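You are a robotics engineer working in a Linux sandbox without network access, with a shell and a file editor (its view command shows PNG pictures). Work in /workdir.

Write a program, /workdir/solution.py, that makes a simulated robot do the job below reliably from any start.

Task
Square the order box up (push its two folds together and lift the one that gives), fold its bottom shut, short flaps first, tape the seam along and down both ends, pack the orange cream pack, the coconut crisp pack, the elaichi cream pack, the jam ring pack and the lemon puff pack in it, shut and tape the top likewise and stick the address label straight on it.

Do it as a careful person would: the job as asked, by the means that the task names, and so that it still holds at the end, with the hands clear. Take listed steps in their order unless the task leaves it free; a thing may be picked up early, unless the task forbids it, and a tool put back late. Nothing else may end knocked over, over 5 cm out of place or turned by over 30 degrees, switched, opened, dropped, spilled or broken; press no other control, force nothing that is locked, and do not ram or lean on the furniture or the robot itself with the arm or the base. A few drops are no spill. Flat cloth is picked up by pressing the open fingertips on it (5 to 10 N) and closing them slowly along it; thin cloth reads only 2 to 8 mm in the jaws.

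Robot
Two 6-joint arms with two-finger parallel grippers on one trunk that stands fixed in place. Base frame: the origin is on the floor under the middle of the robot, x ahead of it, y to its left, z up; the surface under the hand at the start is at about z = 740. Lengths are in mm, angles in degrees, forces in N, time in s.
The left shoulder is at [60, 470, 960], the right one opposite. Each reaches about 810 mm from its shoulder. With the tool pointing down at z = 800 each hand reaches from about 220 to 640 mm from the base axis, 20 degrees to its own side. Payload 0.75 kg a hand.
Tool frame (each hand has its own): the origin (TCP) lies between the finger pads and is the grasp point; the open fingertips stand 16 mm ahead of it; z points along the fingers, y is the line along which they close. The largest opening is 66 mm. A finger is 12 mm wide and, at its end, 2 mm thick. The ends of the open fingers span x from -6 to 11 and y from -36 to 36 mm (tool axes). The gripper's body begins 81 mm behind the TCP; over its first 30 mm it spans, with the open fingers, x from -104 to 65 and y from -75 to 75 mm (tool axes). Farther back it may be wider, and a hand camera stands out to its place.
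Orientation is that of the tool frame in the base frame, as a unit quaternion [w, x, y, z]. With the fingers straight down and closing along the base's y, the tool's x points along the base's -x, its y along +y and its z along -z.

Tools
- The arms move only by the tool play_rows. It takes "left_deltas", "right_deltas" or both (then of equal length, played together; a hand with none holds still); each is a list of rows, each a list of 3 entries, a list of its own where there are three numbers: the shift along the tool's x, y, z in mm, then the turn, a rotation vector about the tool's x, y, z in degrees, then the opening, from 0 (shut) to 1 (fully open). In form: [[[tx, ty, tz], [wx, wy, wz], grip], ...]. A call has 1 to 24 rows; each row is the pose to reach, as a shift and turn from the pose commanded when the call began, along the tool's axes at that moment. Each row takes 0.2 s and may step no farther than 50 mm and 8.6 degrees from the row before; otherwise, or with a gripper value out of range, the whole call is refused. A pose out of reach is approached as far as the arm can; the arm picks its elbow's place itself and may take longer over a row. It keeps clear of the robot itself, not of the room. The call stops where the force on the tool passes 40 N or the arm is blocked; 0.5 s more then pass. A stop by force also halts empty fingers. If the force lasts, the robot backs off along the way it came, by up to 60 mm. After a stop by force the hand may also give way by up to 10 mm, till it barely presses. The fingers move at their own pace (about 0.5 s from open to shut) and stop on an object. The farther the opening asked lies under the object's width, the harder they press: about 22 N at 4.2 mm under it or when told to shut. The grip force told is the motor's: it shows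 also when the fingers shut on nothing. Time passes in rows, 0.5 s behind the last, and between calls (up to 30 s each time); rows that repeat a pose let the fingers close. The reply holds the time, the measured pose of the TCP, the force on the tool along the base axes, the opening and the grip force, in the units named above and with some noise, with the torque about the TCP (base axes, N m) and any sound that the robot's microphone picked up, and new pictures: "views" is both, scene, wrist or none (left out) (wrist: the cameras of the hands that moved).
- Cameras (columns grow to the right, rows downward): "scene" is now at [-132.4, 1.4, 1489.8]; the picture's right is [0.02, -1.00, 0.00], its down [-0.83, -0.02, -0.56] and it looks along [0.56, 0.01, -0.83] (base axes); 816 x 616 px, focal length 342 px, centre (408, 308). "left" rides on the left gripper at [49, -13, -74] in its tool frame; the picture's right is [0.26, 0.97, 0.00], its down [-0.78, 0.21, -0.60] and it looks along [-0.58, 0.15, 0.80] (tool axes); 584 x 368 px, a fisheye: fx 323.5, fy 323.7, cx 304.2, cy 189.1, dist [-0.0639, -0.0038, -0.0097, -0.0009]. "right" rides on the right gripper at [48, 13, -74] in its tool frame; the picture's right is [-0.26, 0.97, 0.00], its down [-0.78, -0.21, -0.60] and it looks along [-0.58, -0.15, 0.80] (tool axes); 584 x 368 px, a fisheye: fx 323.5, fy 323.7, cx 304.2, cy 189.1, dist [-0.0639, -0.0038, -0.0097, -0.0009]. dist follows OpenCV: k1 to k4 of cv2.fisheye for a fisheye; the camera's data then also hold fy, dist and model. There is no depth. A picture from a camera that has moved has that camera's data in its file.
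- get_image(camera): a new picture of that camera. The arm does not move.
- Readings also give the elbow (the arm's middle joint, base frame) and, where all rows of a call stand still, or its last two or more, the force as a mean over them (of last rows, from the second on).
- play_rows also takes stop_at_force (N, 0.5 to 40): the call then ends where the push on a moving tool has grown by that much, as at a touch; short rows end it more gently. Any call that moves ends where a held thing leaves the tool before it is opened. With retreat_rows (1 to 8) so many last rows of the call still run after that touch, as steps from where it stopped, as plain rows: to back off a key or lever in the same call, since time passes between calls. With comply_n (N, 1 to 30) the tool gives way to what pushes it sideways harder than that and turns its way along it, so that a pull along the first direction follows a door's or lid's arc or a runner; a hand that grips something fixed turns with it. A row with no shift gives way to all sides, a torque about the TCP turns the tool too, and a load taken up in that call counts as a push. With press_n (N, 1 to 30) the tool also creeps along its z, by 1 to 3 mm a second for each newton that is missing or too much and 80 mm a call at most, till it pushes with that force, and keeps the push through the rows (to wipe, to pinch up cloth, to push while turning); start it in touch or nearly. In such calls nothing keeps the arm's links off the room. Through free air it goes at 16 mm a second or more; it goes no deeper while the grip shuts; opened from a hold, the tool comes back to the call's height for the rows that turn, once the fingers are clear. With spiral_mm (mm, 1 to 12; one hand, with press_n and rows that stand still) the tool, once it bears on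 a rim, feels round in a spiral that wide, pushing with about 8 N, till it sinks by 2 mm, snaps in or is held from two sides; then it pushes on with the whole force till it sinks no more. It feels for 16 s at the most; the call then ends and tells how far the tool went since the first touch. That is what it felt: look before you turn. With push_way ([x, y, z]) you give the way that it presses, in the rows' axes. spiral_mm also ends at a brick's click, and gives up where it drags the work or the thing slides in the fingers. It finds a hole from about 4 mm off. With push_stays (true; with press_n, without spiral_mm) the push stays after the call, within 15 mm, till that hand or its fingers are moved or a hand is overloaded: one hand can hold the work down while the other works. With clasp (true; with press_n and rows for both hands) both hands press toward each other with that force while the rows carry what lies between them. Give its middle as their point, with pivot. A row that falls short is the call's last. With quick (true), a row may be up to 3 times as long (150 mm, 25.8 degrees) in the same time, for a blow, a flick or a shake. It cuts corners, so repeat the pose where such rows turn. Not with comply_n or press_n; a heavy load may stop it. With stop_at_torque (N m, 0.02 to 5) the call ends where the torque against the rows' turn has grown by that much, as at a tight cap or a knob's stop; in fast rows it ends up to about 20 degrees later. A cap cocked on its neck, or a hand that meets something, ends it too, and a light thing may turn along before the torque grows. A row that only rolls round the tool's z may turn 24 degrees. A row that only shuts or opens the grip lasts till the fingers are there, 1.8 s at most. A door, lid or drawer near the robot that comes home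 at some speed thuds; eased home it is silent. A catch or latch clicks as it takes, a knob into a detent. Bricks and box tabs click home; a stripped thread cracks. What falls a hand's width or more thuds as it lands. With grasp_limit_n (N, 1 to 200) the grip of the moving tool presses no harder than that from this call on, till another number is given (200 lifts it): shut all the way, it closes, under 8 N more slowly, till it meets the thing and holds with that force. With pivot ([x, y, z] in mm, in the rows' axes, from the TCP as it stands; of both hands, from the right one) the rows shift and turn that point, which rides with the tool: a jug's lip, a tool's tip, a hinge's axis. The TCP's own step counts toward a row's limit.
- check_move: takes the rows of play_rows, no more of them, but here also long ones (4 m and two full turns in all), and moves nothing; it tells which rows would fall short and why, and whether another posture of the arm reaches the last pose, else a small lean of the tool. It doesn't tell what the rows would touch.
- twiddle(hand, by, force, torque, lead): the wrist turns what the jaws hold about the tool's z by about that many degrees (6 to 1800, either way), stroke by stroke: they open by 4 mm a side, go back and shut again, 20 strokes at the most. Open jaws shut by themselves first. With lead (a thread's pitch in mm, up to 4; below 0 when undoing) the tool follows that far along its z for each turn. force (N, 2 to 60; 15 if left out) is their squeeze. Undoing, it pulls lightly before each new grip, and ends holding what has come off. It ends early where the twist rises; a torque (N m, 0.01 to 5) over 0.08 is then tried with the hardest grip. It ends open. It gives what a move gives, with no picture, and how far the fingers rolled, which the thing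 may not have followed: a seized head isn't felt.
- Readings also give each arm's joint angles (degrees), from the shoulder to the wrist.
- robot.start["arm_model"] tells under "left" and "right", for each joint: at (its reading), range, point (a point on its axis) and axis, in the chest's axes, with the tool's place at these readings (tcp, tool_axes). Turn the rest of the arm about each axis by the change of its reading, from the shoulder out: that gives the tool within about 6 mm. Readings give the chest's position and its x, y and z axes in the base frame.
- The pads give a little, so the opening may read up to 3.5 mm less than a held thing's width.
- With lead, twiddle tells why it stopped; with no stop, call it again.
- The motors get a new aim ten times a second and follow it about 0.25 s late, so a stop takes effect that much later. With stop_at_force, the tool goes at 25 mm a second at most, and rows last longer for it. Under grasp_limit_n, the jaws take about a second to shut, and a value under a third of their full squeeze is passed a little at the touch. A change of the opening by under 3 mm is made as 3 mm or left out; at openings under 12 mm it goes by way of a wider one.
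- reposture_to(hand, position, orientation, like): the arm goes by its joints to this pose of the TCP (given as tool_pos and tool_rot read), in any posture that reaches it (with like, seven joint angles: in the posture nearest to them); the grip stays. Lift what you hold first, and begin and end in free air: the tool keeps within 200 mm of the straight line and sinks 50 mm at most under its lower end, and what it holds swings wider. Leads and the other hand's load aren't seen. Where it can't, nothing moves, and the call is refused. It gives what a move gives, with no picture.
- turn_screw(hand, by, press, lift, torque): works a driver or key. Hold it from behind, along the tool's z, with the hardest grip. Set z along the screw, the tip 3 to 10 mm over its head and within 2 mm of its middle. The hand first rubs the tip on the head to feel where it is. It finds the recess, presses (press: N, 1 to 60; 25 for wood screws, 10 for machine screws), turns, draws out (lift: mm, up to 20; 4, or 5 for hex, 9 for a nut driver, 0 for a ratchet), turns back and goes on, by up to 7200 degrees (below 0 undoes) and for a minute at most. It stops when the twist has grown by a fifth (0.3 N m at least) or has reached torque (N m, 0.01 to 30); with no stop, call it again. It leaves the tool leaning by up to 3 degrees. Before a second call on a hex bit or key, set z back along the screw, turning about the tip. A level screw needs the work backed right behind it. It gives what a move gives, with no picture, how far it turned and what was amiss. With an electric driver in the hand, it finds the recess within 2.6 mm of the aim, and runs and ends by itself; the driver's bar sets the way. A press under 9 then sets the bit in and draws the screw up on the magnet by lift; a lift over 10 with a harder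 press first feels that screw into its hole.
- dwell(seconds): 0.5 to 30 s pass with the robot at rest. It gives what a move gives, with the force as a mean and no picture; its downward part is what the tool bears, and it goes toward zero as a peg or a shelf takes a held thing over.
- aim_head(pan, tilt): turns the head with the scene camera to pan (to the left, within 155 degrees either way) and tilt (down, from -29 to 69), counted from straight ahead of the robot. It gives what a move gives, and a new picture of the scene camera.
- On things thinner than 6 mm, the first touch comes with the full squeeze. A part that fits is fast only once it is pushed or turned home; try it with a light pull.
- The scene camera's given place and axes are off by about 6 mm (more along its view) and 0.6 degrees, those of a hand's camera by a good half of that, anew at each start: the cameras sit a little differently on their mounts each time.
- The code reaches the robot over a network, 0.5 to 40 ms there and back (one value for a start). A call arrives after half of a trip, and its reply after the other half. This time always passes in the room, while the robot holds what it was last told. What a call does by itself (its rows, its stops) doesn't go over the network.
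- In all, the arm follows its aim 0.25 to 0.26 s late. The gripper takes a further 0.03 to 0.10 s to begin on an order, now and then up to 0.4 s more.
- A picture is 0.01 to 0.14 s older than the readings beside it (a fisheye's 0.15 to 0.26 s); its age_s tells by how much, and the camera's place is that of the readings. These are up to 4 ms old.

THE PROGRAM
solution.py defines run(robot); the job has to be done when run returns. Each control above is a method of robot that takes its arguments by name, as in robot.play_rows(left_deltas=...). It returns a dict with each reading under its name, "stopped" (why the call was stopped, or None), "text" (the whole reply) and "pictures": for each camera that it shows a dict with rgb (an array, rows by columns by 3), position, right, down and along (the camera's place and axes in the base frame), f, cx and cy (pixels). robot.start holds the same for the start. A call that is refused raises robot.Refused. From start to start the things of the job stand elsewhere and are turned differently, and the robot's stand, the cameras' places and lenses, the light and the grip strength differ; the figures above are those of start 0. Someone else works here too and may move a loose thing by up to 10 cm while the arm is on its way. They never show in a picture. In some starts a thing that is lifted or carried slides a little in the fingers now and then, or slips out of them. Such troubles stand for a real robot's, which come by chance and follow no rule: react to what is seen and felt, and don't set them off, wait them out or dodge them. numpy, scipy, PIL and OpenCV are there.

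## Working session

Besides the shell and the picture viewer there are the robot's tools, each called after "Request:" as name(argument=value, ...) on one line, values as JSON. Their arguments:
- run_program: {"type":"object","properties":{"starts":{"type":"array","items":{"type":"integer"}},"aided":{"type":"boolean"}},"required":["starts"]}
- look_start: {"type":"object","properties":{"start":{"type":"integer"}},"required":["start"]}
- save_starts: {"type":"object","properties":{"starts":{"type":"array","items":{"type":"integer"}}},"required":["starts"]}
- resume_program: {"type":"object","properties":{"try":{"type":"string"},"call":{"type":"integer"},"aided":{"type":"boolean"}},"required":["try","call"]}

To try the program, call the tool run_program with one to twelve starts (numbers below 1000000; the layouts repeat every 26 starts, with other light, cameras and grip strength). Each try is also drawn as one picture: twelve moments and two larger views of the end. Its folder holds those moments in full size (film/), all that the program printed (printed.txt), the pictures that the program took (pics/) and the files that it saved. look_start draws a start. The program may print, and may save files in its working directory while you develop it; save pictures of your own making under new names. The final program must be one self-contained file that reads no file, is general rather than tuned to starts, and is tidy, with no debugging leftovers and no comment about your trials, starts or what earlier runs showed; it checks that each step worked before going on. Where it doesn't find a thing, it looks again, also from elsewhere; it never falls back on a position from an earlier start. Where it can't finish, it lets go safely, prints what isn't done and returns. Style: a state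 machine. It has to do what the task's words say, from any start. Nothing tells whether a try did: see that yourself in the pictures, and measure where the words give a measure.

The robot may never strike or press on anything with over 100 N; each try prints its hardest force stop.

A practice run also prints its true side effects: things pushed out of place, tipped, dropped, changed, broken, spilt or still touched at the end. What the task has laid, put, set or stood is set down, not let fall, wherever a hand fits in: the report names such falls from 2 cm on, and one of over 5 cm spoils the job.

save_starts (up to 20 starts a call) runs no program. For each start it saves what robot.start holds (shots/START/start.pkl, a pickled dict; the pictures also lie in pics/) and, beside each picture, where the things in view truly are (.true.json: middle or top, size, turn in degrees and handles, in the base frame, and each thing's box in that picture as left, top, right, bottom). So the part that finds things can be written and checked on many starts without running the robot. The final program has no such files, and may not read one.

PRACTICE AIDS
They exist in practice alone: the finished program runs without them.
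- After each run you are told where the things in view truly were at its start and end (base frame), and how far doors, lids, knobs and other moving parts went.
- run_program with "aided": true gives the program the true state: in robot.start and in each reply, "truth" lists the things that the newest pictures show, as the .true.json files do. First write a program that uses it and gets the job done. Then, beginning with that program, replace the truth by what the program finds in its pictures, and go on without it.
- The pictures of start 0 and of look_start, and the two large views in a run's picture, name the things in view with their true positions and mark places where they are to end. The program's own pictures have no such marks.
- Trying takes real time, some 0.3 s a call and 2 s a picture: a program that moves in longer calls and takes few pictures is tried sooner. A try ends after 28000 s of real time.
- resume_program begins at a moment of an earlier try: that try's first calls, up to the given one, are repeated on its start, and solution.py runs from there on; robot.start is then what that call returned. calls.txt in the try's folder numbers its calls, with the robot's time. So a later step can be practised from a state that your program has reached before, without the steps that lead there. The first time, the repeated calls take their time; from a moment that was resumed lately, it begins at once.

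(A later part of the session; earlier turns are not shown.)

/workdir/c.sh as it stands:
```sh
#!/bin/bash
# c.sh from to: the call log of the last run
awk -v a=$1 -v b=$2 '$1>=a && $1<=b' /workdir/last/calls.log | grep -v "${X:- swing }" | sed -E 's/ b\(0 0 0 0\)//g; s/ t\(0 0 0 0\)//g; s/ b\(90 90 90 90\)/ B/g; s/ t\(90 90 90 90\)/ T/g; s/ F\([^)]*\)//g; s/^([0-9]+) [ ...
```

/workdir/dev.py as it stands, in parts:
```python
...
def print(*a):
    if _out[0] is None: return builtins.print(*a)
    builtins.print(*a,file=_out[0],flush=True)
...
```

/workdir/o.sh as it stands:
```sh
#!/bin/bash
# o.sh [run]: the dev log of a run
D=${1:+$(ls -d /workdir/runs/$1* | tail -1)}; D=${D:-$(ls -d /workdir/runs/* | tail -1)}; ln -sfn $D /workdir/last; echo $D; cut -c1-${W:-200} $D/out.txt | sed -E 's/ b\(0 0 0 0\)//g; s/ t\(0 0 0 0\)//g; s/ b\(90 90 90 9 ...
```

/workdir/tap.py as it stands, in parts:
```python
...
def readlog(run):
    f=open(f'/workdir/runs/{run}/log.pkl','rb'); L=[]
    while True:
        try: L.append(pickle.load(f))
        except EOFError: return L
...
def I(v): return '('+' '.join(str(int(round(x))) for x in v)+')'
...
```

```bash
cd /workdir; cat dry2.py; cat tmp/holdmap.py; cat drystub.py | head -60
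```

```text
"""kinematic dry run of the whole job with stubbed vision: python dry2.py start [noise seed]"""
import sys,os,json,traceback; sys.path.insert(0,'/workdir')
from tap import *
import tap,lib
tap.DRY[0]=True
S=int(sys.argv[1]); NOISE=float(sys.argv[2]) if len(sys.argv)>2 else 0; rnd=np.random.default_rng(int(sys.argv[3]) if len(sys.argv)>3 else S)
st=pickle.load(open(f'/workdir/shots/{S}/start.pkl','rb'))
import glob
T={}
for f in glob.glob(f'/workdir/shots/{S}/**/*.true.json',recursive=True):
    j=json.load(open(f)); j=j if isinstance(j,list) else j.get('things',j)
    T.update({t['name']:t for t in j})
def cen(t): return np.array(t.get('centre') or t.get('middle') or t.get('top'),float)
def stack(): return [t.name for t in traceback.extract_stack()]
class Fake:
    class Refused(Exception): pass
    def __init__(s):
        s.r={k:v for k,v in st.items() if k!='pictures'}; s.r['stopped']=None; s.start=dict(s.r); s.t=0
        s.arms={n:Arm(n,s.start) for n in('left','right')}; s.aim={n:a.aim for n,a in s.arms.items()}; s.q={n:a.motors for n,a in s.arms.items()}; s.low={}; s.w={'left':0,'right':0}
    def check(s):
        b=tap.JOB[0].body; P={a.name:outline(a,s.q[a.name]) for a in b.arms}
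        A=np.vstack([p for p,_ in P.values()]); r=np.concatenate([r for _,r in P.values()])
        vals=[('hands',(cdist(P['left'][0],P['right'][0])-P['left'][1][:,None]-P['right'][1]).min()),('table',(A[:,2]-r).min()-740),('stand',(FURNITURE[1].distance(A)-r).min()),('pitch',min(abs(q[4]) for q in s.q.values())),('room',min(joint_room(q) for q in s.q.values())),('torqueL',-abs(b.left.torque(s.q['left'])[1])*10),('torque',-abs(b.right.torque(s.q['right'])[1])*10)]
        vals+=[(k,(bl.distance(A)-r).min()) for k,bl in b.blocks.items() if k in('feeder','leaflet')]
        st_=[n for n in stack() if n in STATES][-1:]
        for k,v in vals:
            k=(k,)+tuple(st_)
            if v<s.low.get(k,(1e9,))[0]: s.low[k]=(round(float(v)),where(),[I(chain(a.shoulder,s.q[a.name])[0]) for a in b.arms])
    def put(s,name,p,R,near):
        a=getattr(tap.JOB[0],name); qs=postures(a.shoulder,p,R)
        if not qs: say('OUT OF REACH',name,I(p),where()); return
        q=min(qs,key=lambda q:np.abs(q-near).sum()); s.q[name]=q
        q=q+SAG+SAG_PER_NM*a.torque(q); p,R=chain(a.shoulder,q)[:2]
        s.r[name+'_joint angles']=np.insert(q*a.signs,2,0).tolist(); s.r[name+'_tool_pos']=p.tolist(); s.r[name+'_tool_rot']=to_quat(R)
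    def reply(s,**k): s.r['time']=s.t; return dict(s.r,**k)
    def play_rows(s,**k):
        Q={}; K=stack()
        for name in s.arms:
            rows=k.get(name+'_deltas')
            if not rows: continue
            p0,R0=s.aim[name]; last=(p0,R0); n=len(rows)
            for t,w,g in rows:
                p,R=p0+R0@t,R0@turn(w); d=turn_of(last[1].T@R)
                if np.linalg.norm(p-last[0])>50 or np.linalg.norm(d)>8.6: raise s.Refused(f'step {np.linalg.norm(p-last[0]):.0f} mm {np.linalg.norm(d):.1f} deg')
                last=(p,R); s.put(name,p,R,s.q[name]); Q.setdefault(name,[]).append(s.q[name])
            s.aim[name]=last
            w=22 if 'take_gun' in K else 46 if 'take_pack' in K else 3 if 'carry_box' in K else s.w[name]
            s.w[name]=w if 66*g<w else 0; s.r[name+'_opening']=max(66*g,s.w[name])
        for i in range(0,n,2):
            for name in Q: s.q[name]=Q[name][i]
            s.check()
        s.t+=n*.2+.5; return s.reply(heard='rip') if 'roll_tape' in K else s.reply()
    def reposture_to(s,hand,position,orientation,like):
        s.aim[hand]=(np.array(position),from_quat(orientation)); s.put(hand,*s.aim[hand],np.array(like)[[0,1,3,4,5,6]]*s.arms[hand].signs); s.t+=3; s.check(); return s.reply()
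    def dwell(s,seconds): s.t+=seconds; return s.reply()
    def aim_head(s,**k): return s.reply()
    def get_image(s,camera):
        return s.reply(pictures={camera:dict(rgb=np.zeros((4,4,3),np.uint8),position=[0,0,1500],right=[0,-1,0],down=[-1,0,0],along=[0,0,-1],f=330,cx=292,cy=184)})
def thing(k): return next(t for n,t in T.items() if n==k)
moved=[None]
class E:
    def __init__(s,v): s.view=v
    def search(s,box,*a):
        job=tap.JOB[0]; K=stack()
        if 'survey' in K:
            t=thing('order box'); return replace(box,x=cen(t)[0],y=cen(t)[1],yaw=t['yaw']%180)
        key=(box.roll,box.shear,box.bottom,box.top,round(box.x),round(box.y))
        if 'approach' not in K and box is job.box and key!=moved[0]:
            box=replace(box,x=box.x+rnd.uniform(-1,1)*8*NOISE,y=box.y+rnd.uniform(-1,1)*8*NOISE,yaw=box.yaw+rnd.uniform(-1,1)*3*NOISE)
            moved[0]=(box.roll,box.shear,box.bottom,box.top,round(box.x),round(box.y))
        return box
    def rate(s,b): j=tap.JOB[0].box; return -abs(b.roll-j.roll)-abs(b.shear-j.shear)
    def clarity(s,b): return .2
    def settle(s,b): return b
    def fit_flaps(s,b,*a): return b
    def fit_shear(s,b,a): return b
lib.EdgeMap=E
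lib.white_balance=lambda v:np.ones(3); lib.calibrate=lambda *a:None
def _fl(v,*a):
    j=tap.JOB[0]
    if a: return Place(j.box.lid+j.box.level_axes[1]*-46+rnd.uniform(-10,10,3)*(1,1,0),j.box.yaw+2)
    return None if j.right.holds=='label' else Place(cen(thing('address label'))*(1,1,0)+Z*LABEL_LEVEL,wrap(thing('address label')['yaw'],90))
lib.find_label=_fl
g=dict(centre=[rnd.uniform(409,474),rnd.uniform(-343,-290),769],yaw=rnd.uniform(-25,25))
T.setdefault('order box',dict(centre=[476,193,742],yaw=-80))
lib.find_gun=lambda v:tap.JOB[0].gun or Place(cen(g)*(1,1,0)+Z*GUN_LEVEL,g['yaw'])
lib.find_pack=lambda v,name,*a:Place(cen(thing(name))*(1,1,0)+Z*PACK_LEVEL,thing(name)['yaw'])
lib.fit_place=lambda v,sh,p,*a:(p,.9); lib.taped=lambda v,s,a:np.ones(len(s),bool)
class Sil:
    def __init__(s,*a): pass
    def fit(s,pose,steps): return np.zeros(len(steps)),.9
lib.Silhouette=Sil; lib.find_roller=lambda v,p:np.array([rnd.uniform(-2,6),rnd.uniform(0,20)])
if os.path.exists('/workdir/drystub.py'): exec(open('/workdir/drystub.py').read())
os.makedirs(f'/workdir/tmp/dry{S}',exist_ok=True); os.chdir(f'/workdir/tmp/dry{S}')
f=Fake(); job=dev(f,troubles=int(os.environ.get('TR',0)))
out=open('out.txt').read().splitlines()
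print('\n'.join(l[:200] for l in out if not l.startswith('    ') or os.environ.get('V') or 'File' in l) if not os.environ.get('Q') else '\n'.join(l[:200] for l in out if '!!' in l or 'END' in l or 'Error' in l or 'OUT OF' in l))
lim=dict(hands=15,table=0,stand=15,pitch=6,room=4,torque=-100,torqueL=-100,feeder=8,leaflet=15)
for k,v in f.low.items():
    if v[0]<lim[k[0]]: print('LOW',k,v)
import sys; sys.path.insert(0,'/workdir')
from tap import *
st=pickle.load(open('/workdir/shots/1/start.pkl','rb')); L=Arm('left',st)
for roll in (180,0):
  for yaw in (137,143,149):
    print(roll,yaw)
    for dx in (-40,-20,0,20,40):
        row=''
        for dy in (-40,-20,0,20,40):
            b=Box(382+dx,-113+dy,yaw,roll,bottom=SHUT); pose=beside_seam(b)
            try: q=posture_for(L,[raised(pose,Z*60),pose]); row+=f' {L.torque(q)[1]:4.1f}'
            except Trouble: row+='    x'
        print(dx,row)
Arm.felt=property(lambda s:s.push); Arm.lag=property(lambda s:np.zeros(3))
_fp=lib.find_pack
lib.find_pack=lambda v,name,*a,**k:Place(tap.JOB[0].box.centre,0) if 'pack_in_box' in stack() else _fp(v,name)
_rep=Fake.reply
Fake.reply=lambda s,**k:_rep(s,**({'heard':'rip rip'} if 'heard' in k else k))
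```

```bash
cd /workdir; for s in 2 4 5 15; do echo "--- $s"; grep -E "^==|!! [0-9]|END|HALT" runs/094_start$s/out.txt | grep -v "pack try0" | sed -E 's/ real=[0-9]+//; s/ r0 s9.*//; s/ r180 s.*//; s/ r90 s.*//' | cut -c1-150 | head -44; done
```

```text
--- 2
== 0 survey try0 t=0 [466.5 103.9 yaw98.2
== 73 park_gun try0 t=75 
== 107 square_up try0 t=110 
== 173 stand_bottom_up try0 t=276 
== 196 present_box try0 t=328 [387.7 -27.2 yaw90.2
== 217 shut_flaps try0 t=360 [375.9 -112.8 yaw137.1
== 263 tape_seam try0 t=474 [389.0 -105.3 yaw143.0
  !! 290 tape_seam: stopped (right hand): the held thing left the tool
== 290 tape_seam try1 t=505 [388.8 -106.3 yaw143.0
== 427 check_tape try0 t=690 [388.9 -106.0 yaw143.1
== 468 stand_upright try0 t=740 [387.3 -105.4 yaw143.4
== 667 present_box try0 t=1014 [386.0 26.4 yaw90.5
== 687 shut_flaps try0 t=1041 [380.0 -118.1 yaw137.4
== 732 tape_seam try0 t=1142 [371.7 -127.2 yaw143.5
== 818 check_tape try0 t=1261 [371.1 -127.0 yaw143.5
  !! 858 Tape is missing: up first end, onto seam
== 858 tape_seam try1 t=1309 [371.4 -126.8 yaw143.5
== 973 check_tape try1 t=1466 [379.2 -112.3 yaw146.3
  !! 1014 Tape is missing: up first end, onto seam
== 1014 tape_seam try2 t=1514 
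== 1085 check_tape try2 t=1607 [379.1 -112.1 yaw146.3
  !! 1126 Tape is missing: up first end, onto seam
== 1126 tape_seam try3 t=1655 
== 1197 check_tape try3 t=1748 [379.1 -111.9 yaw146.3
== 1238 take_label try0 t=1796 
  !! 1272 take_label: the label has stayed on its feeder
== 1279 take_label try1 t=1856 
  !! 1286 take_label: the right arm has no posture for [754. -57. 842.]
== 1290 take_label try2 t=1866 
  !! 1297 take_label: the right arm has no posture for [754. -57. 850.]
== 1301 take_label try3 t=1877 
  !! 1308 take_label: the right arm has no posture for [754. -57. 846.]
== 1312 take_label try4 t=1887 
  !! 1319 take_label: the right arm has no posture for [754. -57. 842.]
== 1323 take_label try5 t=1898 
  !! 1330 take_label: the right arm has no posture for [754. -57. 850.]
== 1334 take_label try6 t=1909 
  !! 1341 take_label: the right arm has no posture for [754. -57. 846.]
== 1345 take_label try7 t=1919 
  !! 1352 take_label: the right arm has no posture for [754. -57. 842.]
  !! 1362 Not done: stick the label on straight, put the tape gun back
END 1362 t=1935
--- 4
== 0 survey try0 t=0 [453.8 128.8 yaw87.1
== 73 park_gun try0 t=76 
  !! 95 park_gun: stopped (right hand): the held thing left the tool
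== 97 park_gun try1 t=100 [454.1 128.7 yaw87.2
  !! 165 park_gun: the tape gun is not to be seen
== 169 park_gun try2 t=176 
  !! 235 park_gun: the tape gun is not to be seen
== 239 park_gun try3 t=248 
  !! 305 park_gun: the tape gun is not to be seen
== 309 park_gun try4 t=322 
  !! 375 park_gun: the tape gun is not to be seen
== 379 park_gun try5 t=395 
  !! 445 park_gun: the tape gun is not to be seen
== 449 park_gun try6 t=468 
  !! 515 park_gun: the tape gun is not to be seen
== 519 park_gun try7 t=540 
  !! 585 park_gun: the tape gun is not to be seen
  !! 595 Not done: square the box up, shut and tape its bottom, pack the orange cream pack, pack the coconut crisp pack, pack the elaichi cream pack, 
END 595 t=619
--- 5
== 0 survey try0 t=0 [419.9 102.9 yaw90.4
== 73 park_gun try0 t=76 
  !! 94 park_gun: stopped (right hand): the held thing left the tool
== 96 park_gun try1 t=99 [418.7 105.5 yaw90.8
== 135 square_up try0 t=140 
== 200 stand_bottom_up try0 t=304 
== 223 present_box try0 t=356 [386.8 -30.7 yaw90.6
== 243 shut_flaps try0 t=388 [373.4 -119.4 yaw136.5
== 289 tape_seam try0 t=501 [388.6 -113.4 yaw144.4
== 377 check_tape try0 t=623 [386.9 -112.3 yaw144.5
  !! 393 check_tape: stopped (right hand): the held thing left the tool
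== 395 check_tape try1 t=648 [386.9 -112.4 yaw144.7
== 411 stand_upright try0 t=667 [385.7 -112.0 yaw144.8
== 630 present_box try0 t=968 [384.8 32.7 yaw91.0
== 663 shut_flaps try0 t=1014 [376.5 -116.3 yaw136.5
== 708 tape_seam try0 t=1115 [368.4 -126.6 yaw142.7
== 808 check_tape try0 t=1260 [367.7 -125.9 yaw142.4
  !! 849 Tape is missing: up first end
== 849 tape_seam try1 t=1308 [367.8 -125.9 yaw142.3
  !! 878 tape_seam: stopped (right hand): the held thing left the tool
== 878 tape_seam try2 t=1338 [367.8 -125.9 yaw142.5
== 937 check_tape try1 t=1416 [367.5 -125.5 yaw142.6
== 978 take_label try0 t=1464 [367.4 -125.1 yaw142.7
  !! 1012 take_label: the label has stayed on its feeder
== 1019 take_label try1 t=1526 
  !! 1026 take_label: the right arm has no posture for [710.   5. 842.]
== 1030 take_label try2 t=1536 
  !! 1037 take_label: the right arm has no posture for [710.   5. 850.]
== 1041 take_label try3 t=1547 
  !! 1048 take_label: the right arm has no posture for [710.   5. 846.]
== 1052 take_label try4 t=1557 
  !! 1059 take_label: the right arm has no posture for [710.   5. 842.]
== 1063 take_label try5 t=1568 
  !! 1070 take_label: the right arm has no posture for [710.   5. 850.]
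== 1074 take_label try6 t=1578 
  !! 1081 take_label: the right arm has no posture for [710.   5. 846.]
== 1085 take_label try7 t=1589 
  !! 1092 the right arm has no posture for [710.   5. 842.]
HALT 1092
END 1094 t=1596
--- 15
== 0 survey try0 t=0 [418.3 119.9 yaw90.0
== 73 park_gun try0 t=76 
== 111 square_up try0 t=113 
== 176 stand_bottom_up try0 t=277 [403.9 -28.5 yaw87.6
== 199 present_box try0 t=330 [384.8 -25.9 yaw90.6
== 233 shut_flaps try0 t=381 [374.8 -106.6 yaw137.4
== 279 tape_seam try0 t=494 [389.1 -103.0 yaw144.0
== 363 check_tape try0 t=613 [387.8 -102.3 yaw144.4
  !! 404 Tape is missing: up first end
== 404 tape_seam try1 t=663 [385.7 -102.6 yaw145.2
  !! 434 tape_seam: stopped (right hand): the held thing left the tool
== 434 tape_seam try2 t=696 [387.7 -102.5 yaw144.5
== 489 check_tape try1 t=772 [383.6 -102.9 yaw142.8
  !! 498 check_tape: stopped (right hand): the held thing left the tool
== 500 check_tape try2 t=788 
== 517 stand_upright try0 t=807 [382.6 -102.8 yaw142.8
  !! 705 pack: stopped in row 3 (left hand): the held thing left the tool
== 710 pack try1 t=1069 [379.3 42.0 yaw90.7
== 748 present_box try0 t=1114 [380.2 40.0 yaw91.5
== 782 shut_flaps try0 t=1160 [377.2 -110.7 yaw137.3
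== 827 tape_seam try0 t=1261 [367.7 -120.3 yaw143.7
  !! 864 tape_seam: the tape gun is not to be seen
== 866 tape_seam try1 t=1303 [367.5 -120.0 yaw143.6
  !! 903 tape_seam: the tape gun is not to be seen
== 905 tape_seam try2 t=1344 [367.5 -119.9 yaw143.5
  !! 942 tape_seam: the tape gun is not to be seen
== 944 tape_seam try3 t=1384 [367.4 -119.8 yaw143.5
  !! 981 tape_seam: the tape gun is not to be seen
== 983 tape_seam try4 t=1424 [367.4 -119.6 yaw143.4
  !! 1020 tape_seam: the tape gun is not to be seen
== 1022 tape_seam try5 t=1463 [367.4 -119.6 yaw143.4
  !! 1059 tape_seam: the tape gun is not to be seen
== 1061 tape_seam try6 t=1503 [367.3 -119.6 yaw143.4
  !! 1098 tape_seam: the tape gun is not to be seen
== 1100 tape_seam try7 t=1543 [367.2 -119.5 yaw143.4
  !! 1137 the tape gun is not to be seen
HALT 1137
END 1139 t=1582
```

```bash
cd /workdir; cat tmp/gl.py; python tmp/gl.py 094_start4 84 98; python tmp/gl.py 094_start15 486 502; python tmp/gl.py 094_start5 84 97;  python tmp/gl.py 094_start5 380 396
```

```text
import sys; sys.path.insert(0,'/workdir')
from tap import *
run,a,b=sys.argv[1],int(sys.argv[2]),int(sys.argv[3])
for e in readlog(run):
    if a<=e['n']<=b:
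        r=e['r']; g=[t for t in (r.get('truth') or []) if 'gun' in t['name']]
        if 'right_tool_pos' not in r: continue
        s=''
        if g:
            c,h=np.array(g[0]['centre']),np.array(g[0]['handles'][0]); u=unit(c-h); s=f"c{I(c)} h{I(h)} yaw{heading(u):.0f} pitch{-np.degrees(np.arcsin(u[2])):.0f} tilt{g[0]['tilt']}"
        print(e['n'],e['name'][:6],I(r['right_tool_pos']),'F'+I(r['right_wrist_force']),f"o{r['right_opening']:.0f}",s,(r['stopped'] or '')[:50],r.get('heard',''))
84 repost (421 -262 768) F(-1 -1 1) o50 c(471 -273 769) h(377 -261 769) yaw-7 pitch-0 tilt0  
85 repost (422 -261 767) F(0 0 2) o50 c(471 -273 769) h(377 -261 769) yaw-7 pitch-0 tilt0  
86 repost (422 -261 763) F(-2 -1 2) o50 c(471 -273 769) h(377 -261 769) yaw-7 pitch-0 tilt0  
87 play_r (422 -263 763) F(-4 -2 6) o22 c(472 -274 769) h(377 -262 769) yaw-7 pitch-0 tilt0  
88 repost (420 -266 792) F(3 1 -7) o22 c(471 -275 794) h(377 -263 800) yaw-7 pitch4 tilt4  
89 repost (421 -266 824) F(1 -1 -7) o22 c(471 -274 827) h(377 -262 833) yaw-7 pitch4 tilt4  
90 repost (462 -329 879) F(0 0 -5) o22 c(516 -319 880) h(423 -330 895) yaw7 pitch9 tilt9  
91 repost (502 -395 961) F(1 1 -7) o22 c(553 -373 977) h(466 -411 976) yaw24 pitch-1 tilt1  
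92 repost (527 -482 1075) F(0 0 -6) o22 c(562 -454 1106) h(491 -513 1081) yaw40 pitch-15 tilt26  
93 repost (542 -503 884) F(2 0 -1) o0 c(671 -703 769) h(590 -654 765) yaw-31 pitch-2 tilt132 stopped (right hand): the held thing left the tool thud
94 repost (542 -502 885) F(3 -1 0) o0   thud, thud
95 repost (545 -502 888) F(-2 1 1) o0   
96 play_r (545 -502 888) F(-2 0 0) o0   
97 repost (545 -502 888) F(-3 1 0) o0   
98 repost (420 -499 1005) F(3 0 0) o0   
486 play_r (188 40 1112) F(1 -4 -6) o22 c(223 14 1103) h(154 62 1147) yaw-35 pitch28 tilt92  
487 play_r (135 84 1079) F(1 -5 -5) o22 c(169 54 1081) h(95 106 1110) yaw-35 pitch18 tilt92  
488 play_r (124 89 1108) F(1 1 -6) o22 c(157 60 1096) h(90 106 1145) yaw-34 pitch31 tilt91  
489 play_r (129 86 1156) F(-1 0 -5) o22 c(164 54 1141) h(99 100 1194) yaw-35 pitch34 tilt91  
490 play_r (130 86 1157) F(0 0 -5) o22 c(164 54 1141) h(100 100 1195) yaw-36 pitch34 tilt91  
491 repost (130 86 1157) F(-1 1 -4) o22 c(164 54 1142) h(100 99 1195) yaw-35 pitch34 tilt91  
492 repost (130 86 1158) F(0 1 -4) o22 c(164 54 1142) h(100 99 1195) yaw-35 pitch34 tilt91  
493 repost (130 86 1158) F(1 1 -4) o22 c(164 54 1143) h(100 99 1196) yaw-35 pitch34 tilt91  
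494 repost (484 -39 1204) F(4 6 -2) o22 c(511 -65 1191) h(446 -11 1233) yaw-40 pitch26 tilt109  
495 repost (646 -325 1206) F(6 2 -4) o22 c(675 -349 1192) h(615 -284 1225) yaw-47 pitch20 tilt112  
496 repost (602 -577 1171) F(-3 1 1) o0  stopped (right hand): the held thing left the tool thud, thud, thud
497 repost (603 -577 1172) F(-3 1 1) o0   
498 repost (601 -577 1176) F(2 -1 -1) o0   
499 play_r (600 -576 1177) F(2 0 1) o0   
500 repost (600 -576 1177) F(3 0 -1) o0   
501 repost (600 -576 1177) F(3 0 -1) o0   
502 repost (530 -487 1169) F(3 0 1) o0   
84 repost (372 -294 764) F(-2 -2 1) o50 c(425 -276 769) h(334 -303 769) yaw17 pitch-0 tilt0  
85 repost (372 -294 761) F(0 -1 1) o50 c(425 -276 769) h(334 -303 769) yaw17 pitch-0 tilt0  
86 repost (373 -293 760) F(-9 -3 10) o50 c(425 -276 769) h(334 -303 769) yaw17 pitch-0 tilt0  
87 repost (373 -292 769) F(1 2 -2) o50 c(425 -276 769) h(334 -303 769) yaw17 pitch-0 tilt0  
88 repost (372 -294 762) F(-1 0 2) o50 c(425 -276 769) h(334 -303 769) yaw17 pitch-0 tilt0  
89 play_r (372 -294 762) F(-1 0 2) o22 c(426 -274 769) h(334 -300 769) yaw16 pitch-0 tilt0  
90 repost (374 -296 788) F(2 0 -6) o22 c(428 -275 790) h(337 -301 799) yaw16 pitch5 tilt6  
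91 repost (376 -294 821) F(0 0 -2) o30 c(417 -283 772) h(329 -318 765) yaw22 pitch-4 tilt4  
92 repost (376 -294 821) F(-1 0 0) o0 c(415 -287 769) h(325 -318 769) yaw19 pitch-0 tilt0 stopped (right hand): the held thing left the tool 
93 repost (376 -294 821) F(0 0 0) o0 c(415 -287 769) h(325 -318 769) yaw19 pitch-0 tilt0  
94 repost (379 -291 826) F(1 1 0) o0 c(415 -287 769) h(325 -318 769) yaw19 pitch-0 tilt0  
95 play_r (380 -291 827) F(1 0 -1) o0 c(415 -287 769) h(325 -318 769) yaw19 pitch-0 tilt0  
96 repost (380 -290 827) F(0 1 0) o0 c(415 -287 769) h(325 -318 769) yaw19 pitch-0 tilt0  
97 repost (435 -252 965) F(1 2 -2) o0 c(415 -287 769) h(325 -318 769) yaw19 pitch-0 tilt0  
380 repost (124 83 1175) F(-1 1 -5) o22 c(159 45 1140) h(102 84 1206) yaw-34 pitch44 tilt91  
381 repost (124 82 1177) F(0 0 -5) o22 c(159 44 1142) h(103 83 1208) yaw-35 pitch44 tilt91  
382 repost (416 -79 1224) F(2 5 -3) o22 c(436 -130 1188) h(396 -68 1248) yaw-57 pitch39 tilt100  
383 repost (543 -359 1263) F(4 2 -2) o22 c(541 -416 1228) h(529 -338 1281) yaw-81 pitch34 tilt108  
384 repost (487 -634 1287) F(3 0 -3) o22 c(454 -680 1253) h(489 -606 1302) yaw-115 pitch31 tilt113  
385 repost (618 -487 1307) F(-4 1 -5) o22 c(627 -535 1264) h(592 -476 1330) yaw-59 pitch44 tilt120  
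386 repost (646 -331 1255) F(-4 0 -6) o21 c(662 -359 1206) h(624 -343 1292) yaw-23 pitch64 tilt107  
387 repost (592 -246 1162) F(-5 -1 -7) o21 c(580 -267 1113) h(598 -261 1206) yaw-162 pitch78 tilt80  
388 repost (580 -342 1015) F(0 0 -4) o21 c(563 -380 974) h(589 -341 1057) yaw-124 pitch61 tilt61  
389 repost (528 -454 921) F(0 -1 -3) o21 c(507 -507 903) h(544 -434 951) yaw-117 pitch30 tilt32  
390 repost (528 -453 921) F(-3 0 -5) o21 c(555 -503 902) h(522 -429 951) yaw-66 pitch31 tilt32  
391 repost (532 -451 928) F(-3 -1 0) o0 c(543 -509 769) h(448 -522 769) yaw8 pitch-0 tilt0 stopped (right hand): the held thing left the tool 
392 repost (532 -451 928) F(-2 0 -1) o0 c(543 -509 769) h(448 -522 769) yaw8 pitch-0 tilt0  
393 repost (536 -451 932) F(1 0 -1) o0 c(543 -509 769) h(448 -522 769) yaw8 pitch-0 tilt0  
394 play_r (536 -451 934) F(1 0 -2) o0 c(543 -509 769) h(448 -522 769) yaw8 pitch-0 tilt0  
395 repost (537 -451 934) F(1 1 -2) o0 c(543 -509 769) h(448 -522 769) yaw8 pitch-0 tilt0  
396 repost (537 -451 934) F(1 0 -2) o0 c(543 -509 769) h(448 -522 769) yaw8 pitch-0 tilt0  
```

```bash
cd /workdir; cat > tmp/slips.py <<'E'
import sys,glob; sys.path.insert(0,'/workdir')
from tap import *
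for d in sorted(glob.glob('runs/08[5-9]*')+glob.glob('runs/09*')):
    run=d.split('/')[1]
    try: L=readlog(run); C={l.split()[0]:l.split()[1] for l in open(d+'/calls.log') if len(l.split())>1}
    except Exception: continue
    last=-9
    for i,e in enumerate(L):
        r=e['r']
        if 'left the tool' in str(r.get('stopped')) and 'right hand' in r['stopped']:
            s=[]
            for f in L[max(0,i-4):i+1]+L[i+3:i+4]:
                g=[t for t in (f['r'].get('truth') or []) if 'gun' in t['name']]
                if 'right_tool_pos' not in f['r']: continue
                s.append((f"{g[0]['tilt']:.0f}" if g else '?')+f"/o{f['r']['right_opening']:.0f}")
            g=[t for f in L[i:i+4] for t in (f['r'].get('truth') or []) if 'gun' in t['name']]
            w=next((C[str(k)] for k in range(e['n'],e['n']+4) if str(k) in C),'?')
            print(run,e['n'],w[-44:],I(L[i-1]['r'].get('right_tool_pos',[0])),I(r['right_tool_pos']),' '.join(s),I(g[-1]['centre']) if g else 'gone')
E
python tmp/slips.py
```

```text
085_start2 467 ut_gun_aside:1516/put_gun:1499/turn_gun:1526 (529 -448 925) (535 -447 935) 61/o22 33/o22 32/o22 33/o22 0/o0 0/o0 (597 -501 769)
086_start2 1282 tape_seam:1794/turn_gun:1529 (551 -454 869) (538 -445 935) 4/o22 4/o22 16/o22 0/o0 ?/o0 (553 -441 769)
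086_start2 1514 tape_seam:1794/turn_gun:1529 (549 -452 870) (544 -446 916) 4/o22 4/o22 16/o22 0/o0 ?/o0 (567 -424 769)
086_start4 290 tape_seam:1794/turn_gun:1529 (524 -460 929) (566 -362 1012) 34/o22 34/o22 35/o22 34/o22 ?/o0 ?/o0 gone
087_start0 289 tape_seam:1801/turn_gun:1533 (528 -452 923) (527 -454 921) 17/o22 35/o22 35/o22 35/o22 0/o0 ?/o0 (492 -441 769)
087_start2 422 tape_seam:1801/turn_gun:1533 (533 -448 930) (590 -306 1093) 34/o22 34/o22 34/o22 34/o22 ?/o0 ?/o0 gone
089_start9 126 take_gun:1528 (536 -504 759) (537 -504 760) 0/o50 0/o50 0/o50 0/o22 0/o22 0/o36 (578 -467 769)
090_start6 180 take_gun:1551/fetch_gun:1603 (648 -281 897) (651 -287 894) 90/o61 90/o61 90/o61 90/o61 90/o0 90/o0 (796 -338 789)
090_start6 238 take_gun:1551/fetch_gun:1603 (708 -299 888) (710 -298 890) 90/o61 90/o61 90/o61 90/o61 90/o0 90/o0 (820 -370 789)
090_start8 371 ch_gun:1610/drag_gun:1651/carry_pinched:1643 (333 -504 788) (333 -504 793) 90/o61 90/o61 90/o61 90/o34 90/o0 90/o14 (454 -472 789)
091_start8 193 ve_gun:1655/drag_gun:1673/carry_pinched:1665 (593 -256 791) (579 -264 800) 0/o61 0/o61 4/o29 4/o27 0/o0 0/o14 (753 -291 769)
091_start9 395 ve_gun:1655/drag_gun:1673/carry_pinched:1665 (547 -304 794) (519 -321 798) 0/o61 0/o37 3/o36 4/o34 0/o0 0/o14 (685 -315 769)
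091_start9 424 ve_gun:1655/drag_gun:1673/carry_pinched:1665 (516 -352 794) (486 -374 796) 0/o61 0/o37 4/o36 5/o36 0/o0 0/o14 (659 -347 769)
093_start0 91 park_gun:1841/take_gun:1586/glide:345 (420 -336 786) (426 -334 822) 0/o50 0/o50 0/o22 5/o22 0/o0 0/o0 (459 -336 769)
093_start0 115 park_gun:1842/put_gun:1758 (406 -342 816) (476 -347 838) 0/o50 0/o22 6/o22 6/o22 0/o0 0/o0 (500 -349 769)
093_start2 92 park_gun:1841/take_gun:1586/glide:345 (394 -369 788) (394 -367 818) 0/o50 0/o50 0/o22 6/o22 0/o0 0/o0 (448 -344 769)
093_start2 114 park_gun:1841/take_gun:1586/glide:345 (387 -368 786) (392 -364 818) 0/o49 0/o49 0/o22 4/o22 0/o0 0/o0 (441 -346 769)
093_start32 128 swing (534 -520 821) (546 -458 879) 0/o50 0/o21 0/o24 7/o22 0/o0 0/o0 (547 -425 769)
093_start32 392 swing (526 -448 927) (528 -448 930) 17/o21 28/o21 34/o21 34/o21 0/o0 0/o0 (529 -512 769)
093_start34 94 park_gun:1842/put_gun:1758 (498 -432 957) (523 -466 1046) 6/o22 6/o22 8/o22 5/o22 0/o0 0/o0 (665 -501 769)
093_start4 93 park_gun:1842/put_gun:1758 (527 -482 1075) (540 -504 868) 4/o22 10/o22 1/o22 26/o22 0/o0 0/o0 (575 -589 769)
093_start4 391 ut_gun_aside:1772/put_gun:1755/turn_gun:1782 (523 -462 928) (522 -462 927) 117/o22 92/o22 65/o22 22/o8 0/o0 0/o0 (497 -452 769)
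093_start4 491 tape_seam:2062/turn_gun:1782 (524 -461 928) (573 -345 1032) 36/o22 36/o22 36/o22 36/o22 ?/o0 ?/o0 gone
093_start5 299 tape_seam:2062/turn_gun:1782 (528 -452 922) (580 -357 1018) 37/o22 37/o22 38/o22 37/o22 ?/o0 ?/o0 gone
093_start5 354 _gun:1678/rehang_gun:1707/carry_pinched:1689 (565 -430 878) (568 -431 888) 0/o61 0/o22 11/o22 33/o29 0/o0 ?/o14 (473 -459 769)
093_start5 381 _gun:1678/rehang_gun:1707/carry_pinched:1689 (562 -415 1020) (559 -419 1074) 22/o22 34/o22 49/o22 72/o22 ?/o0 ?/o14 gone
094_start15 432 tape_seam:2092/turn_gun:1809 (0) (555 -451 880) 4/o22 4/o22 4/o22 0/o0 ?/o0 (565 -424 769)
094_start15 496 ut_gun_aside:1799/put_gun:1782/turn_gun:1809 (646 -325 1206) (602 -577 1171) 91/o22 91/o22 109/o22 112/o22 ?/o0 ?/o0 gone
094_start17 93 park_gun:1869/put_gun:1785 (404 -356 816) (468 -358 835) 0/o50 0/o21 6/o21 6/o21 0/o0 0/o0 (525 -357 769)
094_start17 318 tape_seam:2092/turn_gun:1809 (536 -450 924) (597 -287 1105) 34/o21 34/o21 34/o21 34/o21 ?/o0 ?/o0 gone
094_start2 288 tape_seam:2092/turn_gun:1809 (534 -447 928) (531 -449 930) 16/o22 34/o22 34/o22 34/o22 0/o0 ?/o0 (499 -431 769)
094_start4 93 park_gun:1869/put_gun:1785 (527 -482 1075) (542 -503 884) 4/o22 9/o22 1/o22 26/o22 132/o0 ?/o0 (671 -703 769)
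094_start5 92 park_gun:1869/put_gun:1785 (376 -294 821) (376 -294 821) 0/o50 0/o22 6/o22 4/o30 0/o0 0/o0 (415 -287 769)
094_start5 391 ut_gun_aside:1799/put_gun:1782/turn_gun:1809 (528 -453 921) (532 -451 928) 80/o21 61/o21 32/o21 32/o21 0/o0 0/o0 (543 -509 769)
094_start5 876 tape_seam:2088/take_gun:1613/glide:358 (540 -499 783) (547 -502 823) 0/o50 0/o50 0/o22 4/o22 0/o0 0/o0 (583 -490 769)
```

```bash
cd /workdir; W=210 N=900 ./o.sh 094_start2 | awk '$1=="=="&&$2==732{f=1} $1=="=="&&$2==1126{f=0} f' | grep -v "find_gun\|fit " | sed -E 's/ R\([^)]*\)//; s/ o2[0-9]//; s/ r0 s9[0-9] B T//g' | cut -c1-150
```

```text
== 732 tape_seam try0 t=1142 real=1160 [371.7 -127.2 yaw143.5]
    734 see_box [365.6 -126.7 yaw143.1] c0.18 T[371.7 -127.2 yaw143.5]
    752 see_box [365.6 -126.5 yaw143.0] c0.18 T[371.2 -127.0 yaw143.4]
    752 gun_sag 3 T(34 4 1 2)tw0
    760 roll_tape (-172 34 -15) True rips 3 SNAP push(-1 -1 2) TR(-165 -25 29) box(371 -127 143)
    762 see_gun_in_hand seat[ 38.5   2.5   0.  -10. ] T(39 4 -1 -10)tw0 (-170 -28 29) TR(-165 -26 28) box(371 -127 143)
    770 roll_tape (-152 34 -10) True rips 2 SNAP push(0 0 1) TR(-159 -7 24) box(371 -127 143)
    771 roll_tape (-116 34 -10) True rips 2 SNAP push(1 0 2) TR(-121 -6 21) box(371 -127 143)
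    773 see_roller seat[ 40.3   2.5   0.  -10. ] T(43 10 -1 -8)tw3 (-118 -2 31) TR(-119 -6 21) box(371 -127 143)
    780 roll_tape (-41 36 -10) True rips 4 SNAP push(0 0 0) TR(-37 6 30) box(371 -127 143)
    781 roll_tape (-50 36 -10) True rips 4 SNAP push(-2 -2 1) TR(-44 2 31) box(371 -127 143)
    790 roll_tape (-55 34 24) True rips 4 SNAP push(-2 -2 5) TR(-47 8 20) box(371 -127 143)
    792 see_roller seat[ 38.9   2.5   0.  -10. ] T(40 13 -1 -9)tw-0 (-51 7 30) TR(-48 8 20) box(371 -127 143)
    806 roll_tape (126 36 50) True rips 6  push(0 -1 3) TR(131 6 22) box(371 -127 143)
    807 roll_tape (124 36 50) True rips 6  push(1 1 3) TR(129 9 20) box(371 -127 143)
    808 roll_tape (172 28 60) True rips 6  push(-1 -2 2) TR(174 2 18) box(371 -127 143)
    810 roll_tape (148 -5 68 -8) True rips 1  push(3 -6 2) TR(150 -1 -30) box(371 -127 143)
    816 roll_tape (180 5 58) True rips 3 SNAP push(0 0 2) TR(207 8 -30) box(371 -127 143)
    818 roll_tape (208 70 45) True rips 3 SNAPSNAP push(0 0 2) TR(238 1 43) box(371 -127 143)
== 818 check_tape try0 t=1261 real=1259 [371.1 -127.0 yaw143.5]
    849 see_box [364.3 -124.9 yaw142.8] c0.19 T[371.4 -126.8 yaw143.5]
  !! 858 Tape is missing: up first end, onto seam
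== 858 tape_seam try1 t=1309 real=1288 [371.4 -126.8 yaw143.5]
    860 see_box [364.3 -125.3 yaw142.8] c0.18 T[371.4 -126.8 yaw143.5]
    863 see_box [364.3 -124.8 yaw142.8] c0.18 T[371.4 -126.8 yaw143.5]
    876 see_box [371.4 -113.4 yaw146.5] c0.16 T[378.1 -114.6 yaw147.0]
    885 see_box [371.5 -112.1 yaw146.2] c0.15 T[378.5 -113.6 yaw146.7]
    894 see_box [372.0 -111.4 yaw146.6] c0.15 T[378.6 -112.8 yaw146.6]
    903 see_box [372.8 -110.7 yaw145.8] c0.15 T[379.3 -112.3 yaw146.3]
    929 see_box [372.8 -111.2 yaw146.0] c0.17 T[379.4 -112.3 yaw146.3]
    929 gun_sag 1 T(34 5 1 3)tw-1
    937 roll_tape (-172 34 -15) True rips 3 SNAPSNAP push(0 0 1) TR(-162 -7 29) box(379 -112 146)
    939 see_gun_in_hand seat[34.   2.   0.  -5.8] T(35 4 -1 -4)tw0 (-169 -8 31) TR(-162 -7 29) box(379 -112 146)
    947 roll_tape (-152 34 -10) True rips 1  push(2 2 1) TR(-160 -7 19) box(379 -112 146)
    948 roll_tape (-116 34 -10) True rips 1  push(2 1 0) TR(-123 -9 20) box(379 -112 146)
    950 see_roller seat[35.4  2.   0.  -5.8] T(39 9 0 -2)tw5 (-114 -2 32) TR(-123 -9 20) box(379 -112 146)
    959 roll_tape (-41 36 -10) True rips 4 SNAP push(0 -1 1) TR(-15 11 40) box(379 -112 146)
    960 roll_tape (-50 36 -10) True rips 4 SNAP push(-1 -1 1) TR(-22 10 40) box(379 -112 146)
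    966 roll_tape (-55 34 24) True rips 4 SNAP push(0 -1 3) TR(-25 11 22) box(379 -112 146)
    968 see_roller seat[32.4  2.   0.  -5.8] T(34 8 0 -3)tw-6 (-50 12 31) TR(-25 12 21) box(379 -112 146)
    970 roll_tape (124 36 50) True rips 4 SNAPSNAP push(-2 -3 2) TR(147 -3 17) box(379 -112 146)
    971 roll_tape (172 28 60) True rips 4 SNAPSNAP push(-1 -3 1) TR(190 -5 7) box(379 -112 146)
    973 roll_tape (208 70 45) True rips 4 SNAPSNAP push(0 -1 2) TR(234 0 49) box(379 -112 146)
== 973 check_tape try1 t=1466 real=1405 [379.2 -112.3 yaw146.3 r0 s92 B t(90 90 89 90)]
    1005 see_box [372.5 -110.7 yaw145.9] c0.18 T
  !! 1014 Tape is missing: up first end, onto seam
== 1014 tape_seam try2 t=1514 real=1430 
    1016 see_box [372.3 -110.5 yaw145.9] c0.17 T
    1041 see_box [372.6 -110.5 yaw145.9] c0.16 T[379.1 -112.3 yaw146.3 r0 s91 B t(90 90 89 90)]
    1041 gun_sag 2 T(34 6 2 3)tw-1
    1049 roll_tape (-172 34 -15) True rips 4 SNAPSNAP push(-1 -1 1) TR(-160 -4 32) box(379 -112 146)
    1051 see_gun_in_hand seat[33.5  0.5  0.  -4.8] T(34 2 0 -3)tw-1 (-170 -6 33) TR(-159 -4 33) box(379 -112 146)
    1059 roll_tape (-152 34 -10) True rips 1  push(2 1 2) TR(-159 -4 19) box(379 -112 146)
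    1060 roll_tape (-116 34 -10) True rips 1  push(1 1 1) TR(-122 -6 21) box(379 -112 146)
    1062 see_roller seat[33.3  0.5  0.  -4.8] T(38 8 0 -2)tw4 (-114 3 33) TR(-122 -6 21) box(379 -112 146)
    1071 roll_tape (-41 36 -10) True rips 4 SNAP push(0 0 0) TR(-16 7 40) box(379 -112 146)
    1072 roll_tape (-50 36 -10) True rips 4 SNAP push(-1 -1 1) TR(-22 5 41) box(379 -112 146)
    1078 roll_tape (-55 34 24) True rips 4 SNAP push(-1 -1 3) TR(-27 9 22) box(379 -112 146)
    1080 see_roller seat[31.1  0.5  0.  -4.8] T(33 7 0 -1)tw-6 (-52 9 32) TR(-27 9 21) box(379 -112 146)
    1082 roll_tape (124 36 50) True rips 4 SNAPSNAP push(-1 -3 1) TR(145 -6 18) box(379 -112 146)
    1083 roll_tape (172 28 60) True rips 4 SNAPSNAP push(-1 -3 1) TR(189 -7 7) box(379 -112 146)
    1085 roll_tape (208 70 45) True rips 4 SNAPSNAP push(0 -1 2) TR(237 -3 49) box(379 -112 146)
== 1085 check_tape try2 t=1607 real=1503 [379.1 -112.1 yaw146.3 r0 s91 B t(90 90 89 90)]
    1117 see_box [372.4 -110.3 yaw145.9] c0.18 T
  !! 1126 Tape is missing: up first end, onto seam
```

```bash
cd /workdir; W=200 ./c.sh 762 780 | sed -E 's/ o2[0-9]//' | cut -c1-190;  W=200 ./c.sh 939 960 | sed -E 's/ o2[0-9]//' | cut -c1-190; ls last/p | awk -F_ '$1>845 && $1<1240' | grep png | tr '\n' ' '
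```

```text
762 see_gun_in_hand:1767 look scene
763 roll_tape:1830 R(570 -281 1063) lag(1 -3 -3) push(0 0 1)   TR(-169 4 29) box(371 -127 143)
764 roll_tape:1830 R(569 -280 989) lag(-2 1 -3) push(-1 -1 1)   TR(-164 2 -44) box(371 -127 143)
765 roll_tape:1830 R(547 -267 990) lag(-2 -1 -3) push(-2 3 0)  {'heard': 'rip'} TR(-143 6 -45) box(371 -127 143)
766 roll_tape:1830 R(521 -245 989) lag(-13 12 -1) push(-5 2 2)  {'heard': 'snap, rip'} TR(-144 8 -59) box(371 -127 143)
767 roll_tape:1830 R(521 -244 1010) lag(-13 12 0) push(-4 3 2)   TR(-143 7 -38) box(371 -127 143)
768 roll_tape:1830 R(521 -244 1040) lag(-13 11 0) push(-4 2 2)   TR(-144 8 -9) box(371 -127 143)
769 roll_tape:1830 R(553 -269 1040) lag(-1 -3 -3) push(1 0 1)   TR(-155 -5 -3) box(371 -127 143)
770 roll_tape:1830 R(542 -260 1073) lag(1 -3 -2) push(0 0 1)   TR(-159 -7 24) box(371 -127 143)
771 roll_tape:1830 R(511 -238 1071) lag(-2 -3 -5) push(1 0 2)   TR(-121 -6 21) box(371 -127 143)
773 see_roller:1774 look scene
774 roll_tape:1830 R(495 -226 1067) lag(-1 -3 -4) push(0 0 2)   TR(-100 0 18) box(371 -127 143)
775 roll_tape:1830 R(495 -224 1060) lag(-1 3 4) push(0 0 -2)  {'heard': 'snap, rip'} TR(-95 -5 12) box(371 -127 143)
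776 roll_tape:1830 R(497 -226 1056) lag(0 5 5) push(-1 0 -12)   TR(-88 -1 12) box(371 -127 143)
777 roll_tape:1830 R(473 -213 1059) lag(2 -6 1) push(1 3 -10)  {'heard': 'rip'} TR(-70 7 11) box(371 -127 143)
778 roll_tape:1830 R(451 -196 1060) lag(3 -6 0) push(0 2 -10)  {'heard': 'rip'} TR(-43 6 12) box(371 -127 143)
779 roll_tape:1830 R(451 -191 1058) lag(0 4 6) push(0 0 -4)  {'heard': 'rip'} TR(-34 1 12) box(371 -127 143)
780 roll_tape:1830 R(451 -192 1077) lag(1 -2 -1) push(0 0 0)   TR(-37 6 30) box(371 -127 143)
939 see_gun_in_hand:1767 look scene
940 roll_tape:1830 R(586 -251 1059) lag(-2 -4 -6) push(1 1 2)   TR(-164 7 24) box(379 -112 146)
941 roll_tape:1830 R(586 -250 989) lag(-2 1 -3) push(-1 0 1)   TR(-162 2 -45) box(379 -112 146)
942 roll_tape:1830 R(562 -237 988) lag(-5 2 -2) push(-2 2 0)   TR(-143 4 -49) box(379 -112 146)
943 roll_tape:1830 R(537 -219 989) lag(-14 11 0) push(-5 3 1)  {'heard': 'rip'} TR(-145 5 -61) box(379 -112 146)
944 roll_tape:1830 R(537 -217 1009) lag(-14 11 -1) push(-5 2 3)   TR(-144 5 -41) box(379 -112 146)
945 roll_tape:1830 R(536 -216 1040) lag(-14 11 0) push(-5 2 2)   TR(-142 4 -10) box(379 -112 146)
946 roll_tape:1830 R(571 -241 1040) lag(0 -3 -2) push(1 1 0)   TR(-163 -10 -5) box(379 -112 146)
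947 roll_tape:1830 R(556 -233 1068) lag(-3 -4 -6) push(2 2 1)   TR(-160 -7 19) box(379 -112 146)
948 roll_tape:1830 R(527 -211 1070) lag(-3 -2 -4) push(2 1 0)   TR(-123 -9 20) box(379 -112 146)
950 see_roller:1774 look scene
951 roll_tape:1830 R(510 -201 1065) lag(-2 -3 -5) push(1 1 2)   TR(-105 -4 14) box(379 -112 146)
952 roll_tape:1830 R(510 -199 1061) lag(-3 6 6) push(0 -1 -3)  {'heard': 'snap, rip'} TR(-95 -1 13) box(379 -112 146)
953 roll_tape:1830 R(510 -200 1045) lag(-5 3 -6) push(-1 -1 -7)  {'heard': 'rip'} TR(-63 12 11) box(379 -112 146)
954 roll_tape:1830 R(511 -202 1043) lag(-3 1 -3) push(-1 0 -8)   TR(-60 11 13) box(379 -112 146)
955 roll_tape:1830 R(513 -203 1041) lag(0 0 -2) push(0 1 -9)   TR(-59 11 13) box(379 -112 146)
956 roll_tape:1830 R(489 -188 1043) lag(1 -2 1) push(1 2 -11)  {'heard': 'rip'} TR(-34 12 13) box(379 -112 146)
957 roll_tape:1830 R(465 -172 1044) lag(1 -3 0) push(2 3 -11)  {'heard': 'rip'} TR(-9 12 12) box(379 -112 146)
958 roll_tape:1830 R(464 -167 1054) lag(-1 0 1) push(1 0 0)   TR(-12 11 17) box(379 -112 146)
959 roll_tape:1830 R(464 -167 1078) lag(1 -1 0) push(0 -1 1)   TR(-15 11 40) box(379 -112 146)
960 roll_tape:1830 R(472 -172 1077) lag(0 0 0) push(-1 -1 1)   TR(-22 10 40) box(379 -112 146)
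1005_scene.png 1010_right.png 1016_scene.png 1021_scene.png 1025_scene.png 1031_right.png 1041_scene.png 1051_scene.png 1062_scene.png 1080_scene.png 1117_scene.png 1122_right.png 1128_scene.png 1133_scene.png 1137_scene.png 1143_right.png 1153_scene.png 1163_scene.png 1174_scene.png 1192_scene.png 1229_scene.png 1234_right.png 849_scene.png 854_right.png 860_scene.png 863_scene.png 871_scene.png 876_scene.png 880_scene.png 885_scene.png 889_scene.png 894_scene.png 898_scene.png 903_scene.png 909_scene.png 913_scene.png 919_right.png 929_scene.png 939_scene.png 950_scene.png 968_scene.png 
```

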